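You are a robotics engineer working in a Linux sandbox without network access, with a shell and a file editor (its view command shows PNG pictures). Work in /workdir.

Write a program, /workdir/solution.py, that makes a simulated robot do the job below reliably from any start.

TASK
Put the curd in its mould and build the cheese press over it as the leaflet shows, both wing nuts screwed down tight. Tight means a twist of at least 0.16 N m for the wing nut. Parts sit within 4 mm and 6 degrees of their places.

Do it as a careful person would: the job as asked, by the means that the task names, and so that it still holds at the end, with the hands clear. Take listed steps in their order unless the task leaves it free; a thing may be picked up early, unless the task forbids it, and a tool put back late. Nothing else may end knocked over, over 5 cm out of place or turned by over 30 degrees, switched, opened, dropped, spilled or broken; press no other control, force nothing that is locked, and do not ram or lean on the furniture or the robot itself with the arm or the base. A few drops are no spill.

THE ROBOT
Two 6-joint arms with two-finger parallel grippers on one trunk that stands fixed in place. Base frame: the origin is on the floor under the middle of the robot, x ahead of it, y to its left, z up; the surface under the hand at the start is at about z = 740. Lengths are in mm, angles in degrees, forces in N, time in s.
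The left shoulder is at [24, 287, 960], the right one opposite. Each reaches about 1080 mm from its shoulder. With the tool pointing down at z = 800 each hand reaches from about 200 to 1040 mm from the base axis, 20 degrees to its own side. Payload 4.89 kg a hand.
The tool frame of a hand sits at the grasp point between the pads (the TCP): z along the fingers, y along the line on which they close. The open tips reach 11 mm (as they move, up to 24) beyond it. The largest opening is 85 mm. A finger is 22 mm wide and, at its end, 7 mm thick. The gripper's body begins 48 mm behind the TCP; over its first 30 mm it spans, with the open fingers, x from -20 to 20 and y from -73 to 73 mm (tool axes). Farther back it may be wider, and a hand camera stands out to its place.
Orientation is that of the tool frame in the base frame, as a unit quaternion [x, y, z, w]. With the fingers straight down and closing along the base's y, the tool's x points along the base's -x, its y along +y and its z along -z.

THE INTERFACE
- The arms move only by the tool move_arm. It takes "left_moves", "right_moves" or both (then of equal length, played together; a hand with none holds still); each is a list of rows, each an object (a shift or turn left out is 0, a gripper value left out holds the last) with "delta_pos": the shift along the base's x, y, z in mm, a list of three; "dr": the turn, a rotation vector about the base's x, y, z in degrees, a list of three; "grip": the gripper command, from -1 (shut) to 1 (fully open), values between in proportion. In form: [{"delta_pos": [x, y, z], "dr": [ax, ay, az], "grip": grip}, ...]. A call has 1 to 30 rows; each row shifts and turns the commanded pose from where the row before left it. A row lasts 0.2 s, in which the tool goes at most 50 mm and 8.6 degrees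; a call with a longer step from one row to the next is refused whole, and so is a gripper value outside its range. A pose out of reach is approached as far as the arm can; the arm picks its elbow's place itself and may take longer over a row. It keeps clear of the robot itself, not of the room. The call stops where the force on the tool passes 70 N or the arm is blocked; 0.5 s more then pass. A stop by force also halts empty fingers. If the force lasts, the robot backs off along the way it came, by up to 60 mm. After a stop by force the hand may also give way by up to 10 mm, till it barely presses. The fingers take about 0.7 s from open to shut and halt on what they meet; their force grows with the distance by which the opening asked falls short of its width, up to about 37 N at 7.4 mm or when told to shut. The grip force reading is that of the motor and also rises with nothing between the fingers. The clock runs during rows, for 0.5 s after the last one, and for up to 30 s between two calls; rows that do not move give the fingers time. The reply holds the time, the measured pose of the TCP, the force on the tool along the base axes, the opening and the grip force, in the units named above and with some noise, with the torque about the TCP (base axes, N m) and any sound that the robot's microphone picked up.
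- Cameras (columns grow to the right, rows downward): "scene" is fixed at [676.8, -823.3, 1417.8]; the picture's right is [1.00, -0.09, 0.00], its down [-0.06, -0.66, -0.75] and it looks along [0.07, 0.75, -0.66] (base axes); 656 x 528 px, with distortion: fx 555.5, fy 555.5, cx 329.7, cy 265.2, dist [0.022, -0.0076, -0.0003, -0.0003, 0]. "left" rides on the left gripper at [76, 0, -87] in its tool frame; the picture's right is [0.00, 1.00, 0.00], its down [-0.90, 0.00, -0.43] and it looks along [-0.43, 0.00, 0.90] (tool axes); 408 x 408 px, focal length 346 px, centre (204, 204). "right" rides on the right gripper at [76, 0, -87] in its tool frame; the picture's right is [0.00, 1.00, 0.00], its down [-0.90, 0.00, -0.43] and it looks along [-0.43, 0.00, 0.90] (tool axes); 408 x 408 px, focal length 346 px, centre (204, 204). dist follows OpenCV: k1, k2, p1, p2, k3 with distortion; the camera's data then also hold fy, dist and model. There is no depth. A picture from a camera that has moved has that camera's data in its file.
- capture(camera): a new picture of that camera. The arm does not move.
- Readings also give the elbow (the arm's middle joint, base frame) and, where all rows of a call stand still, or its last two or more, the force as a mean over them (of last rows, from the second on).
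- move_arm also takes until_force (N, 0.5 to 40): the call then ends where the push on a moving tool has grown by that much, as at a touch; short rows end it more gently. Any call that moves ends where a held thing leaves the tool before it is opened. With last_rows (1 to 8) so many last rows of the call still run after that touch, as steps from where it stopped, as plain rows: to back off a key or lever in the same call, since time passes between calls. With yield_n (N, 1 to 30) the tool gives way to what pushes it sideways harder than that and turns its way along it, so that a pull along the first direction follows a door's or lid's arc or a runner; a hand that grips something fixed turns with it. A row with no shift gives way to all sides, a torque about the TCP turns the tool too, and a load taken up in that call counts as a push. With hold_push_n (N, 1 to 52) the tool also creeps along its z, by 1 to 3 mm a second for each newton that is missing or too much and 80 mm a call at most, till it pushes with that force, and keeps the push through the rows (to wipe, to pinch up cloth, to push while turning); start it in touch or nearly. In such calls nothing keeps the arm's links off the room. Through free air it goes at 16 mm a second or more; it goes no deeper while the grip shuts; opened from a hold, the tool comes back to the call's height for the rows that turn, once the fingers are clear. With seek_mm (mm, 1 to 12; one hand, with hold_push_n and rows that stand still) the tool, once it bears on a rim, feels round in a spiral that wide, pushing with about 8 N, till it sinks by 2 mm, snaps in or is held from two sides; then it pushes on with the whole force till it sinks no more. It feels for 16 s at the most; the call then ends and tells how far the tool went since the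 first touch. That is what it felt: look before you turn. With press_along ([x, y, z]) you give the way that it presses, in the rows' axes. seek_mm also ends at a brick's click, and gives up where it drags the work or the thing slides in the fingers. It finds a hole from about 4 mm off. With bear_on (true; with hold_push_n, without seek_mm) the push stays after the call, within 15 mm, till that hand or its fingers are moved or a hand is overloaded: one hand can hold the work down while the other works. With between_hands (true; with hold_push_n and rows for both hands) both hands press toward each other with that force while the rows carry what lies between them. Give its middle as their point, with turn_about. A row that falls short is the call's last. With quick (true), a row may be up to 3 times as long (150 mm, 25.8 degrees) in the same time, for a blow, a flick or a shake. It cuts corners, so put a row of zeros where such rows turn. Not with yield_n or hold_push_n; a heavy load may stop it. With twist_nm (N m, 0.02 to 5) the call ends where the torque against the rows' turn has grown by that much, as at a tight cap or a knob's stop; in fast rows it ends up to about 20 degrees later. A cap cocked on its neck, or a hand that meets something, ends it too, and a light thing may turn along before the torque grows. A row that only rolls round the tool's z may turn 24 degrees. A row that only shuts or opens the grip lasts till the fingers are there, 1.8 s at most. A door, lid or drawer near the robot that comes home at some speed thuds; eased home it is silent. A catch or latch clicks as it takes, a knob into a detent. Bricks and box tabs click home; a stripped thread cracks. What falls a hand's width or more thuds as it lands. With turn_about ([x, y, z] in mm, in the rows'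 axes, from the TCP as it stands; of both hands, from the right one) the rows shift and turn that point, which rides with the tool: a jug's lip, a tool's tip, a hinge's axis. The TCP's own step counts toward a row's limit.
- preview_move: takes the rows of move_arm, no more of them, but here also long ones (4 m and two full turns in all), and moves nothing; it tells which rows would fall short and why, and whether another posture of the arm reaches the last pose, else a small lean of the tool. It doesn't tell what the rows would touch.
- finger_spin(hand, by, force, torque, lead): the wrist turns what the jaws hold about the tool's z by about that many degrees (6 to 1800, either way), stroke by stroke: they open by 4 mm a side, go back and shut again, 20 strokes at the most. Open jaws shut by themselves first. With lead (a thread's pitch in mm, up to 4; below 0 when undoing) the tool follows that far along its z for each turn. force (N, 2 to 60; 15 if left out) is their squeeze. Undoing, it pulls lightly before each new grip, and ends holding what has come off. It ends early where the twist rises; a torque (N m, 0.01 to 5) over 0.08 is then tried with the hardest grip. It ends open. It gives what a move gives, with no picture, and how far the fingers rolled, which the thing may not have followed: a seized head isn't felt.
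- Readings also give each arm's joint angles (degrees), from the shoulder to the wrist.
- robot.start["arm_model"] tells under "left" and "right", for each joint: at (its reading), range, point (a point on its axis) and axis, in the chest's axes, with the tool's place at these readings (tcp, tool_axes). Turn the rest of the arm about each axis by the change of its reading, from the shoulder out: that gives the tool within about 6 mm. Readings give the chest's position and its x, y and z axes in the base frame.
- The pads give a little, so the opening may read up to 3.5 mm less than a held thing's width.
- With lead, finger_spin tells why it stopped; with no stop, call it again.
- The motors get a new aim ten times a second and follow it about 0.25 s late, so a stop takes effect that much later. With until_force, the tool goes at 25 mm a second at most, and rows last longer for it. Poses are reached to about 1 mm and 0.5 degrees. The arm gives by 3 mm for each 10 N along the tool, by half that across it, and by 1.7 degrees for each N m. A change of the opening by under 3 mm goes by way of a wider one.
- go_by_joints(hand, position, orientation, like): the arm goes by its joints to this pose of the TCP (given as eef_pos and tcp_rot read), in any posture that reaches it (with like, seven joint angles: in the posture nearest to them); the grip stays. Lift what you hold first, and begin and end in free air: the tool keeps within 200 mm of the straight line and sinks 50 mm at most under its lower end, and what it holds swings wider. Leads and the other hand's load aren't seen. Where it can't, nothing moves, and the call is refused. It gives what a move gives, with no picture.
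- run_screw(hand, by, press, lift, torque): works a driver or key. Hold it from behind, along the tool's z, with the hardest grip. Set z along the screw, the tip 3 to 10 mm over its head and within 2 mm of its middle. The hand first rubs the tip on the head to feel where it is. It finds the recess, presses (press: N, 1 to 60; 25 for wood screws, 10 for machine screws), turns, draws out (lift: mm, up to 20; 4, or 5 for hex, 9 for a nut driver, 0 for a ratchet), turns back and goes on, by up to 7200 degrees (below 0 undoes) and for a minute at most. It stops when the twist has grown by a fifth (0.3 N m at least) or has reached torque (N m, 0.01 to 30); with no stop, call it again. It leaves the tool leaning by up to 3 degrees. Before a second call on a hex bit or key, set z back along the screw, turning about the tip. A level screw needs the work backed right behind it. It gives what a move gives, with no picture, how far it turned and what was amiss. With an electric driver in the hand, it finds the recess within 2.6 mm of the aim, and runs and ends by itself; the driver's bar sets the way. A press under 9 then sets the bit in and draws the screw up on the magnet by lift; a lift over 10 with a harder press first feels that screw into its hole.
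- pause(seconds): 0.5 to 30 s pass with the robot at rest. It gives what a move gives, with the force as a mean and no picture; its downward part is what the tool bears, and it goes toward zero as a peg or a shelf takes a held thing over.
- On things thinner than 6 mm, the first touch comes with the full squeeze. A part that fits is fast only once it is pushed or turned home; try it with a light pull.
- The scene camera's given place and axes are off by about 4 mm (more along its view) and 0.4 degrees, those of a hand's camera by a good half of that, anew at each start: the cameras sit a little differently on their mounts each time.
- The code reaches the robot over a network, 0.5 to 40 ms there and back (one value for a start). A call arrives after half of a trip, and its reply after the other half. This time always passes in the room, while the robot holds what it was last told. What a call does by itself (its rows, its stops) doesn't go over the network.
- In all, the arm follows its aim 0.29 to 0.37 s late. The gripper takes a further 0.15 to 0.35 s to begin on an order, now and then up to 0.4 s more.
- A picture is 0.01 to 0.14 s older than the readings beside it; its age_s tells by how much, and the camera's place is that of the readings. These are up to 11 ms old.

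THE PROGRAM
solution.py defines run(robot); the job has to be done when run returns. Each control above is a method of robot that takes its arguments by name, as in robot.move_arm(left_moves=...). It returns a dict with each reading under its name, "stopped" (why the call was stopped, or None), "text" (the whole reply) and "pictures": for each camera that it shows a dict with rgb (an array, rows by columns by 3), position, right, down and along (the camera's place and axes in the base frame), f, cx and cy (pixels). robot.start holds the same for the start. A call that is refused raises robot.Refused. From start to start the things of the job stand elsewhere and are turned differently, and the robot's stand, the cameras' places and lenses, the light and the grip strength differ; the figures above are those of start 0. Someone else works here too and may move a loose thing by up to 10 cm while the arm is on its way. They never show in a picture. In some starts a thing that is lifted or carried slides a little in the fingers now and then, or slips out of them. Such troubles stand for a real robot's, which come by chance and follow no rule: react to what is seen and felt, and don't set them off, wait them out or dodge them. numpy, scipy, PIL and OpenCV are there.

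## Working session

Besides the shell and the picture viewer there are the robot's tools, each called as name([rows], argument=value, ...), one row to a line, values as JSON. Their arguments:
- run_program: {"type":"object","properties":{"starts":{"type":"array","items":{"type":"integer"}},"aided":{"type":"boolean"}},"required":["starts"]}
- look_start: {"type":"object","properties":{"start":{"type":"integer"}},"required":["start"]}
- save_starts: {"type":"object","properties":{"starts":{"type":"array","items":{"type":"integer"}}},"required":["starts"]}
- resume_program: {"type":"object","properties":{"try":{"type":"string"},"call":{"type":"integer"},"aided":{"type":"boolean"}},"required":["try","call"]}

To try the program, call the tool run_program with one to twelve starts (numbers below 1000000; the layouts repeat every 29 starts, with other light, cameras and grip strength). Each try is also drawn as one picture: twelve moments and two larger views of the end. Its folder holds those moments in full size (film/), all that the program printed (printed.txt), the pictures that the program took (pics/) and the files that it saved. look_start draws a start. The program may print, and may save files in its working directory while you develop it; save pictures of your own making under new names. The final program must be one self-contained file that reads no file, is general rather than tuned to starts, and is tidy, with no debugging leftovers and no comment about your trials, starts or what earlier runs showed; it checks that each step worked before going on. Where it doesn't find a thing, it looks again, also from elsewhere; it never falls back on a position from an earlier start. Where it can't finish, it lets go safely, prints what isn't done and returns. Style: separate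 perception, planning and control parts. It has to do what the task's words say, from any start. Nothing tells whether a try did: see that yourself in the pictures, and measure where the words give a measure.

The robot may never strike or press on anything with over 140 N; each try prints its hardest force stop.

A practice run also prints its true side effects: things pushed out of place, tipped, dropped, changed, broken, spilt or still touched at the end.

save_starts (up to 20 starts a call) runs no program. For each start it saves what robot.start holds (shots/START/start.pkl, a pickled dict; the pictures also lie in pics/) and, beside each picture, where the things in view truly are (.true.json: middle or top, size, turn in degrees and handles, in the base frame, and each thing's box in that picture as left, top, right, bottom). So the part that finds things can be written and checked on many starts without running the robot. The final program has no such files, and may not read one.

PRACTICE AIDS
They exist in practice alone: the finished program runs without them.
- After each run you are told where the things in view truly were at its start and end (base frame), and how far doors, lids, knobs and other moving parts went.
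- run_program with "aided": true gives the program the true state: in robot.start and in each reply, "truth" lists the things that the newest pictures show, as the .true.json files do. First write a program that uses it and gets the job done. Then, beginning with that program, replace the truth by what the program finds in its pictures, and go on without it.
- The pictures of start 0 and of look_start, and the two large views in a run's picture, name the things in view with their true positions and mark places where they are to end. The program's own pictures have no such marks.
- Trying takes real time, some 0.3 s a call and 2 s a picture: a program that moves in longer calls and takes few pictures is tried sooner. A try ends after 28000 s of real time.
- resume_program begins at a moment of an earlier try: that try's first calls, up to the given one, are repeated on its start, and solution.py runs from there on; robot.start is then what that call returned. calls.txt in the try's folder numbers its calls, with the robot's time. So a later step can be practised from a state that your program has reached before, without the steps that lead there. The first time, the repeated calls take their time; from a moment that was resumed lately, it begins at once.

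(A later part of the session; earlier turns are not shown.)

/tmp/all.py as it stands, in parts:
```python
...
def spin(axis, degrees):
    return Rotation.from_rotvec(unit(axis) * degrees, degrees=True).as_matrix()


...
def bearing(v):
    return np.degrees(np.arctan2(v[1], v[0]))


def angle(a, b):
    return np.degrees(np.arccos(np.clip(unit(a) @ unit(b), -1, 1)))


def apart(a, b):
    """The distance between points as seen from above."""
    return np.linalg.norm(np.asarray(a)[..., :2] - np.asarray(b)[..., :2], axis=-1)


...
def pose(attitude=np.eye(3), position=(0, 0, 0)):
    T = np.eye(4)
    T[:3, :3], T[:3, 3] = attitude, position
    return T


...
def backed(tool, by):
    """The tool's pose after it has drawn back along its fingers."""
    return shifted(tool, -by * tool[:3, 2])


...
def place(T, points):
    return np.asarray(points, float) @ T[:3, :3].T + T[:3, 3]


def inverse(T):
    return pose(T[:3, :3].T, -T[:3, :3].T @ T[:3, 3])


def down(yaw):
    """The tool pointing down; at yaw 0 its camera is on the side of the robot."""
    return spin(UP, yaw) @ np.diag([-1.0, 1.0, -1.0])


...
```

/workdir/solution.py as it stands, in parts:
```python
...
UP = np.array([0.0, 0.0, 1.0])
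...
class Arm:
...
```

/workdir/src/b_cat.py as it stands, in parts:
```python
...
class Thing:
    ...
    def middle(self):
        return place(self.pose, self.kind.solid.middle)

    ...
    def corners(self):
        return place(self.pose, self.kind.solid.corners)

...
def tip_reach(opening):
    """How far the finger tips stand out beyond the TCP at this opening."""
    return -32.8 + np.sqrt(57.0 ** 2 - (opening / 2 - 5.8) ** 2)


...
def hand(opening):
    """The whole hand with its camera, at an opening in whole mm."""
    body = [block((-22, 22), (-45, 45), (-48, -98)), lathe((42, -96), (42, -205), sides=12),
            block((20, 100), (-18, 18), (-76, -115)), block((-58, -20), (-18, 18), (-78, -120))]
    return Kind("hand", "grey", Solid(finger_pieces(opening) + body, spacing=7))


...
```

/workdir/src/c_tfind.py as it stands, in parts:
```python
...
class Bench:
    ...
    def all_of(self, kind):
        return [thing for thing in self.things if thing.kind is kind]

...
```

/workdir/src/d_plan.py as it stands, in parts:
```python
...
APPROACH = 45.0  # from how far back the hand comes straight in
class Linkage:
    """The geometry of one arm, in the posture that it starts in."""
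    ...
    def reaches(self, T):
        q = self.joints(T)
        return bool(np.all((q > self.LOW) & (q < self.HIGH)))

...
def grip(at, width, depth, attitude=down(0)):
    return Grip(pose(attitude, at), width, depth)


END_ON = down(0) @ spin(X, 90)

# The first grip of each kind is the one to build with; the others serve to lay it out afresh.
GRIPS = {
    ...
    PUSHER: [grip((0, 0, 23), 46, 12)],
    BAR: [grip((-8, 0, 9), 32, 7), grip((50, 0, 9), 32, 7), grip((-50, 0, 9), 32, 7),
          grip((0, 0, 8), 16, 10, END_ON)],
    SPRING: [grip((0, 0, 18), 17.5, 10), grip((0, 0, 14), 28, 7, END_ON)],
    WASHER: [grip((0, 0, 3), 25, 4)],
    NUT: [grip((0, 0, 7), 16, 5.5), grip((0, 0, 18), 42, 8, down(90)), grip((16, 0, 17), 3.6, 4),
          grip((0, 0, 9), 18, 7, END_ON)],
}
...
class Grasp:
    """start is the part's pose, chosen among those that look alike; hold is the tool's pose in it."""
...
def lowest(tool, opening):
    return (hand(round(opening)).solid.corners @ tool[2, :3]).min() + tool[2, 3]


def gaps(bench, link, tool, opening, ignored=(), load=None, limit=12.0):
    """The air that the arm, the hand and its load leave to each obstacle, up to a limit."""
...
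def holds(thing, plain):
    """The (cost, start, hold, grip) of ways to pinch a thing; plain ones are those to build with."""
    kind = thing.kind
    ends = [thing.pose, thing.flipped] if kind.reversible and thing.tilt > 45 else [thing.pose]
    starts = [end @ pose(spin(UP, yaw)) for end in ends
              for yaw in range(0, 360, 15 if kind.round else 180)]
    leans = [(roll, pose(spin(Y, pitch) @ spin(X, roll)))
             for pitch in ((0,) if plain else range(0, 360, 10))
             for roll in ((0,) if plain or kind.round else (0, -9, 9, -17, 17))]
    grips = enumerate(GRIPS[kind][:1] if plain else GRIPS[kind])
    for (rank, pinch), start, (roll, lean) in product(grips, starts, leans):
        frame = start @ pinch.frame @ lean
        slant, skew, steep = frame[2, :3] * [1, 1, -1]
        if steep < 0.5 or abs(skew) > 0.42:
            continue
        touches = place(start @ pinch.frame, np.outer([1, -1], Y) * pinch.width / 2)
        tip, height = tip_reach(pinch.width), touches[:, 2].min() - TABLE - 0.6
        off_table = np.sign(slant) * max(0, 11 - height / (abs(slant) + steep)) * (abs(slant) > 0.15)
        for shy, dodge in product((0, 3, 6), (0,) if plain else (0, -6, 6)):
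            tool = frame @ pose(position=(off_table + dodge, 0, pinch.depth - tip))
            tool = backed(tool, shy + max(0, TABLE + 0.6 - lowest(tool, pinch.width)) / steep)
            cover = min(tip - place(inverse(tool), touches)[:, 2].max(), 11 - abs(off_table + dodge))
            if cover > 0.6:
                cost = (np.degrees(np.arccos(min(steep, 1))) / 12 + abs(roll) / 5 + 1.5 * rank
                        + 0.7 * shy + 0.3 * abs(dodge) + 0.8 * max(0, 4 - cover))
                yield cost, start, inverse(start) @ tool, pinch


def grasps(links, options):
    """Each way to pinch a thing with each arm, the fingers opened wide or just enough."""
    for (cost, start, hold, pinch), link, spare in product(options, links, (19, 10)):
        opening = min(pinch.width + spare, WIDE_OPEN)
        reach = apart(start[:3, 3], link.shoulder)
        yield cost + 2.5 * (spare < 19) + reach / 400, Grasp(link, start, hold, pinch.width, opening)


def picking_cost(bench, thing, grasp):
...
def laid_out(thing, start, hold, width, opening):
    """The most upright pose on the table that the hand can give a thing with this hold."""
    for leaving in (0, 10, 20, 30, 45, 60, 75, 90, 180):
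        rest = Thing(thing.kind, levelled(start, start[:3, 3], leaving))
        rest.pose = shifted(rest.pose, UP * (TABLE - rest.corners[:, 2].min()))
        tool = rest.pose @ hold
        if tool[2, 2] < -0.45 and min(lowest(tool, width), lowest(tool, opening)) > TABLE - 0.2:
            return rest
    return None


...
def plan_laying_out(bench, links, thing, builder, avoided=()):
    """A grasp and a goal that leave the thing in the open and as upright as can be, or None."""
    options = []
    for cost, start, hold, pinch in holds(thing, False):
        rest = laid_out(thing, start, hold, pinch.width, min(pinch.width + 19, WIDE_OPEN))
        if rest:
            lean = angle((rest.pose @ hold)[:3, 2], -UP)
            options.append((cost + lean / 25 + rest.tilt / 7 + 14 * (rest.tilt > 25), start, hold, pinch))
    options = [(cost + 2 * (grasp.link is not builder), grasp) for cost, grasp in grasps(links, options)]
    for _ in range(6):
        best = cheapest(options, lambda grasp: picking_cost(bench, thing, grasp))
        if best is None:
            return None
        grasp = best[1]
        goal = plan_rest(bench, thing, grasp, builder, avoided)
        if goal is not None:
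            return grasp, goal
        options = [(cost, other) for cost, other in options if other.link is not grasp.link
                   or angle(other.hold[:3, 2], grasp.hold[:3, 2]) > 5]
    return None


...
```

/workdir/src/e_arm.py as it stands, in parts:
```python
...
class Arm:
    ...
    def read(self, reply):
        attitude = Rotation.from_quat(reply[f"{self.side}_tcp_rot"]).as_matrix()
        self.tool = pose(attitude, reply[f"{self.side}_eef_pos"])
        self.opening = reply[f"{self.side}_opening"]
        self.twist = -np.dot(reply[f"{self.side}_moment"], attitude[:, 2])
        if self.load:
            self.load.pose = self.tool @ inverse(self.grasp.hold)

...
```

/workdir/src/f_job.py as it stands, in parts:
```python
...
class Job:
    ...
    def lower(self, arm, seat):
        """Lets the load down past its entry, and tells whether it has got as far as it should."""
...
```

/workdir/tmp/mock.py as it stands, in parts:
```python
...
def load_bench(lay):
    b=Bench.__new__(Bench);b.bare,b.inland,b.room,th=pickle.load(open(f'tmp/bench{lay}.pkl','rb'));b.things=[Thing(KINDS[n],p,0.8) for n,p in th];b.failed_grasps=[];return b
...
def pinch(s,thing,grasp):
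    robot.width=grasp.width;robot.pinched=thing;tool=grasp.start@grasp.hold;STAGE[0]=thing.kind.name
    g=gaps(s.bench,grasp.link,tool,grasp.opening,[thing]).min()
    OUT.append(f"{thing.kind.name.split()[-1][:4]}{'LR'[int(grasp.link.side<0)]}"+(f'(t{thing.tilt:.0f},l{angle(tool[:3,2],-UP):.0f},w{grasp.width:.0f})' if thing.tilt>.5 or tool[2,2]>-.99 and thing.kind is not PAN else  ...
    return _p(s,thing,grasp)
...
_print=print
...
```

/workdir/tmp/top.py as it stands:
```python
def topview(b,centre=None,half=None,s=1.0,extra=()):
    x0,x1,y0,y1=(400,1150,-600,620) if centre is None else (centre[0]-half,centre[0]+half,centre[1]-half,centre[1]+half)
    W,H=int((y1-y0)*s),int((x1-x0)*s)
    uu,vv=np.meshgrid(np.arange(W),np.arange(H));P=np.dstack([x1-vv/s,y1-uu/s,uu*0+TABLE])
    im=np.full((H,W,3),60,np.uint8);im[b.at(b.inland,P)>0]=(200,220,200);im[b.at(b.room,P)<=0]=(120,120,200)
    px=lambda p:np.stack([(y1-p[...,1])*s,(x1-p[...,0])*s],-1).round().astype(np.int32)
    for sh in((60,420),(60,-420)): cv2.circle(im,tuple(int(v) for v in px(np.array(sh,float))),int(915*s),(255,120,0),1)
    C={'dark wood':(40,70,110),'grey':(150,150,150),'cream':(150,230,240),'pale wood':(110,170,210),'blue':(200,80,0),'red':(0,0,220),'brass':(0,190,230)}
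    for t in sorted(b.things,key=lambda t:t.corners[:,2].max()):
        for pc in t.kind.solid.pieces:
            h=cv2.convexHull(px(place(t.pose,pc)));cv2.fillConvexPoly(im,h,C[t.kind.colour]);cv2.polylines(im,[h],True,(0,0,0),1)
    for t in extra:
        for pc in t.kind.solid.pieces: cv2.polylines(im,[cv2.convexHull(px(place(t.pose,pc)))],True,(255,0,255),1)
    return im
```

```bash
cd /workdir && export OMP_NUM_THREADS=1 OPENBLAS_NUM_THREADS=1 && sed -i 's/min(lowest(tool, width), lowest(tool, opening)) > TABLE - 0.2/min(lowest(tool, width), lowest(tool, opening)) > TABLE - 1.2/' src/d_plan.py && python3 - <<'E'
import sys;sys.argv=['x']
exec(open('tmp/mock.py').read());exec(open('tmp/top.py').read())
from collections import Counter
links=[Linkage(np.array([60,420,960.])),Linkage(np.array([60,-420,960.]))]
for lay,idx in ((19,0),(19,1)):
    b=load_bench(lay);t=b.all_of(NUT)[idx]
    b.things=[o for o in b.things if o.kind in(BASE,BOARD,PEG,SAUCER,NUT)]
    opts=list(holds(t,False));C=Counter();_print(t.corners[:,2].min())
    for cost,g in grasps(links,opts):
        tool=g.start@g.hold;k=f'{g.width:.0f}'
        r=laid_out(t,g.start,g.hold,g.width,g.opening)
        if r is None: C[k+'norest']+=1
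        elif lowest(tool,g.opening)<TABLE+.3: C[k+'low']+=1
        elif not g.link.reaches(tool) or not g.link.reaches(backed(tool,APPROACH)): C[k+'reach']+=1
        elif Thing(hand(round(g.width+6)),tool).gap(t,3)<.3: C[k+'self']+=1
        elif not np.isfinite(picking_cost(b,t,g)):
            names=[o.kind.name for o in b.things if o is not t]+['fix','fixarm','tablearm'];gg=np.minimum(gaps(b,g.link,tool,g.opening,[t]),gaps(b,g.link,tool,g.width,[t]));C[k+names[np.argmin(gg)]]+=1
        else: C[f'{k}ok>{r.tilt:.0f}']+=1
    _print(lay,t.middle,t.pose[:3,:3].T.round(2).tolist(),len(opts),dict(sorted(C.items())))
E
python3 tmp/mock.py 19
```

```text
740.3450996367689
19 [ 723.5  -160.35  748.37] [[-0.96, -0.07, -0.26], [-0.26, 0.01, 0.97], [-0.07, 1.0, -0.03]] 181 {'18base': 40, '18low': 136, '18ok>60': 2, '18ok>75': 6, '18ok>90': 16, '18peg': 4, '18reach': 320, '18self': 84, '42base': 24, '42peg board': 72, '42reach': 20}
740.9043140664861
19 [ 563.12 -216.98  748.46] [[-0.94, -0.34, -0.0], [-0.15, 0.44, -0.89], [0.3, -0.83, -0.46]] 96 {'18low': 180, '18norest': 12, '42base': 20, '42peg': 2, '42peg board': 156, '42reach': 14}
19 cpu 24 sim 693 calls 344 pics 91 panL moulL curdL follL pushL barR[g1.0] spriR spriR(t89,l30,w18) >0 spriR barR washR washR nutL(t92,l5,w18) >90 nutL(t90,l11,w42) >20 nutL {The wing nut lies where no hand can take it.} STOP a step has failed too often []
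```

```bash
cd /workdir && export OMP_NUM_THREADS=1 OPENBLAS_NUM_THREADS=1 && python3 - <<'E'
p='/workdir/src/d_plan.py';s=open(p).read()
s=s.replace("""END_ON = down(0) @ spin(X, 90)

""","")
s=s.replace("""grip((-50, 0, 9), 32, 7),
          grip((0, 0, 8), 16, 10, END_ON)],""","grip((-50, 0, 9), 32, 7)],")
s=s.replace(", grip((0, 0, 14), 28, 7, END_ON)]","]")
s=s.replace("""3.6, 4),
          grip((0, 0, 9), 18, 7, END_ON)],""","3.6, 4)],")
s=s.replace("(cost, start, hold, grip) of ways","(cost, start, hold, width) of ways")
s=s.replace("""inverse(start) @ tool, pinch

""",'''inverse(start) @ tool, pinch.width


def rough_holds(thing):
    """Holds from above across whatever comes between the pads; the thing may shift in them."""
    for yaw, dodge in product(range(0, 360, 15), (0, -6, 6)):
        frame = pose(down(yaw), thing.middle) @ pose(position=(dodge, 0, 0))
        points = place(inverse(frame) @ thing.pose, thing.kind.solid.points)
        across = points[np.abs(points[:, 0]) < 11, 1]
        width, depth = np.ptp(across), min(6, thing.middle[2] - TABLE - 1)
        if width < 72:
            tool = frame @ pose(position=(0, across.min() + width / 2, depth - tip_reach(width)))
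            yield 14 + 0.3 * abs(dodge) + width / 8, thing.pose, inverse(thing.pose) @ tool, width

''')
s=s.replace("""    for (cost, start, hold, pinch), link, spare in product(options, links, (19, 10)):
        opening = min(pinch.width + spare, WIDE_OPEN)
        reach = apart(start[:3, 3], link.shoulder)
        yield cost + 2.5 * (spare < 19) + reach / 400, Grasp(link, start, hold, pinch.width, opening)""",
"""    for (cost, start, hold, width), link, spare in product(options, links, (19, 10)):
        cost += 2.5 * (spare < 19) + apart(start[:3, 3], link.shoulder) / 400
        yield cost, Grasp(link, start, hold, width, min(width + spare, WIDE_OPEN))""")
s=s.replace("""    for cost, start, hold, pinch in holds(thing, False):
        rest = laid_out(thing, start, hold, pinch.width, min(pinch.width + 19, WIDE_OPEN))""",
"""    for cost, start, hold, width in [*holds(thing, False), *rough_holds(thing)]:
        rest = laid_out(thing, start, hold, width, min(width + 19, WIDE_OPEN))""")
s=s.replace("14 * (rest.tilt > 25), start, hold, pinch))","14 * (rest.tilt > 25), start, hold, width))")
open(p,'w').write(s)
E
(timeout 570 python3 tmp/mock.py 19 0 8 11 > tmp/o0.txt 2>&1 &  timeout 570 python3 tmp/mock.py 21 16 18 3 > tmp/o1.txt 2>&1; wait); cat tmp/o0.txt tmp/o1.txt | sort -n | sed 's/panL moulL curdL follL pushL/5L/; s/calls [0-9]* pics [0-9]*//; s/ OK \[\]//' | cut -c1-330
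```

```text
0 cpu 16 sim 824  5L barR spriR spriR barR washR washR nutR nutR(t118,l48,w42) >10 nutL
3 cpu 29 sim 967  panL moulL curdR follL pushL nutR(t29,l3,w16) >0 barR spriR spriR >0 spriL barR washR washR >0 washL nutR nutR(t0,l20,w42) >0 nutL
8 cpu 22 sim 844  5L spriR >0 barR spriR spriR nutR(t4,l4,w4) >0 barR washR washR nutR nutR
11 cpu 19 sim 811  5L barR spriR spriR nutR(t45,l5,w4) >0 barR washR washR nutR nutR
16 cpu 27 sim 1004  panL >0 baseR 5L barR spriL spriR nutL(t87,l9,w42) >20 barR washR >0 washL washR nutL[g2.6] nutR(t0,l10,w16) >0 nutR
18 cpu 35 sim 1042  panL moulL curdR follL(t0,l20,w59) >0 follL pushL barR spriR spriL(t0,l40,w18) >0 spriL barR(t0,l20,w32) >0 barR washR washR >0 washL nutR nutL(t118,l38,w42) >20 nutL
19 cpu 32 sim 1033  5L barR[g1.0] spriR spriR(t89,l30,w18) >0 spriR nutR(t92,l0,w19) >90 barR washR washR nutL(t118,l0,w23) >118 nutR(t90,l11,w42) >20 nutR nutL(t118,l2,w42) >60 nutL(t60,l0,w42) >0 nutL
21 cpu 23 sim 874  5L barR spriR spriR barL(t0,l10,w32) >0 barL washR washL nutR nutL(t51,l2,w4) >0 nutR
```

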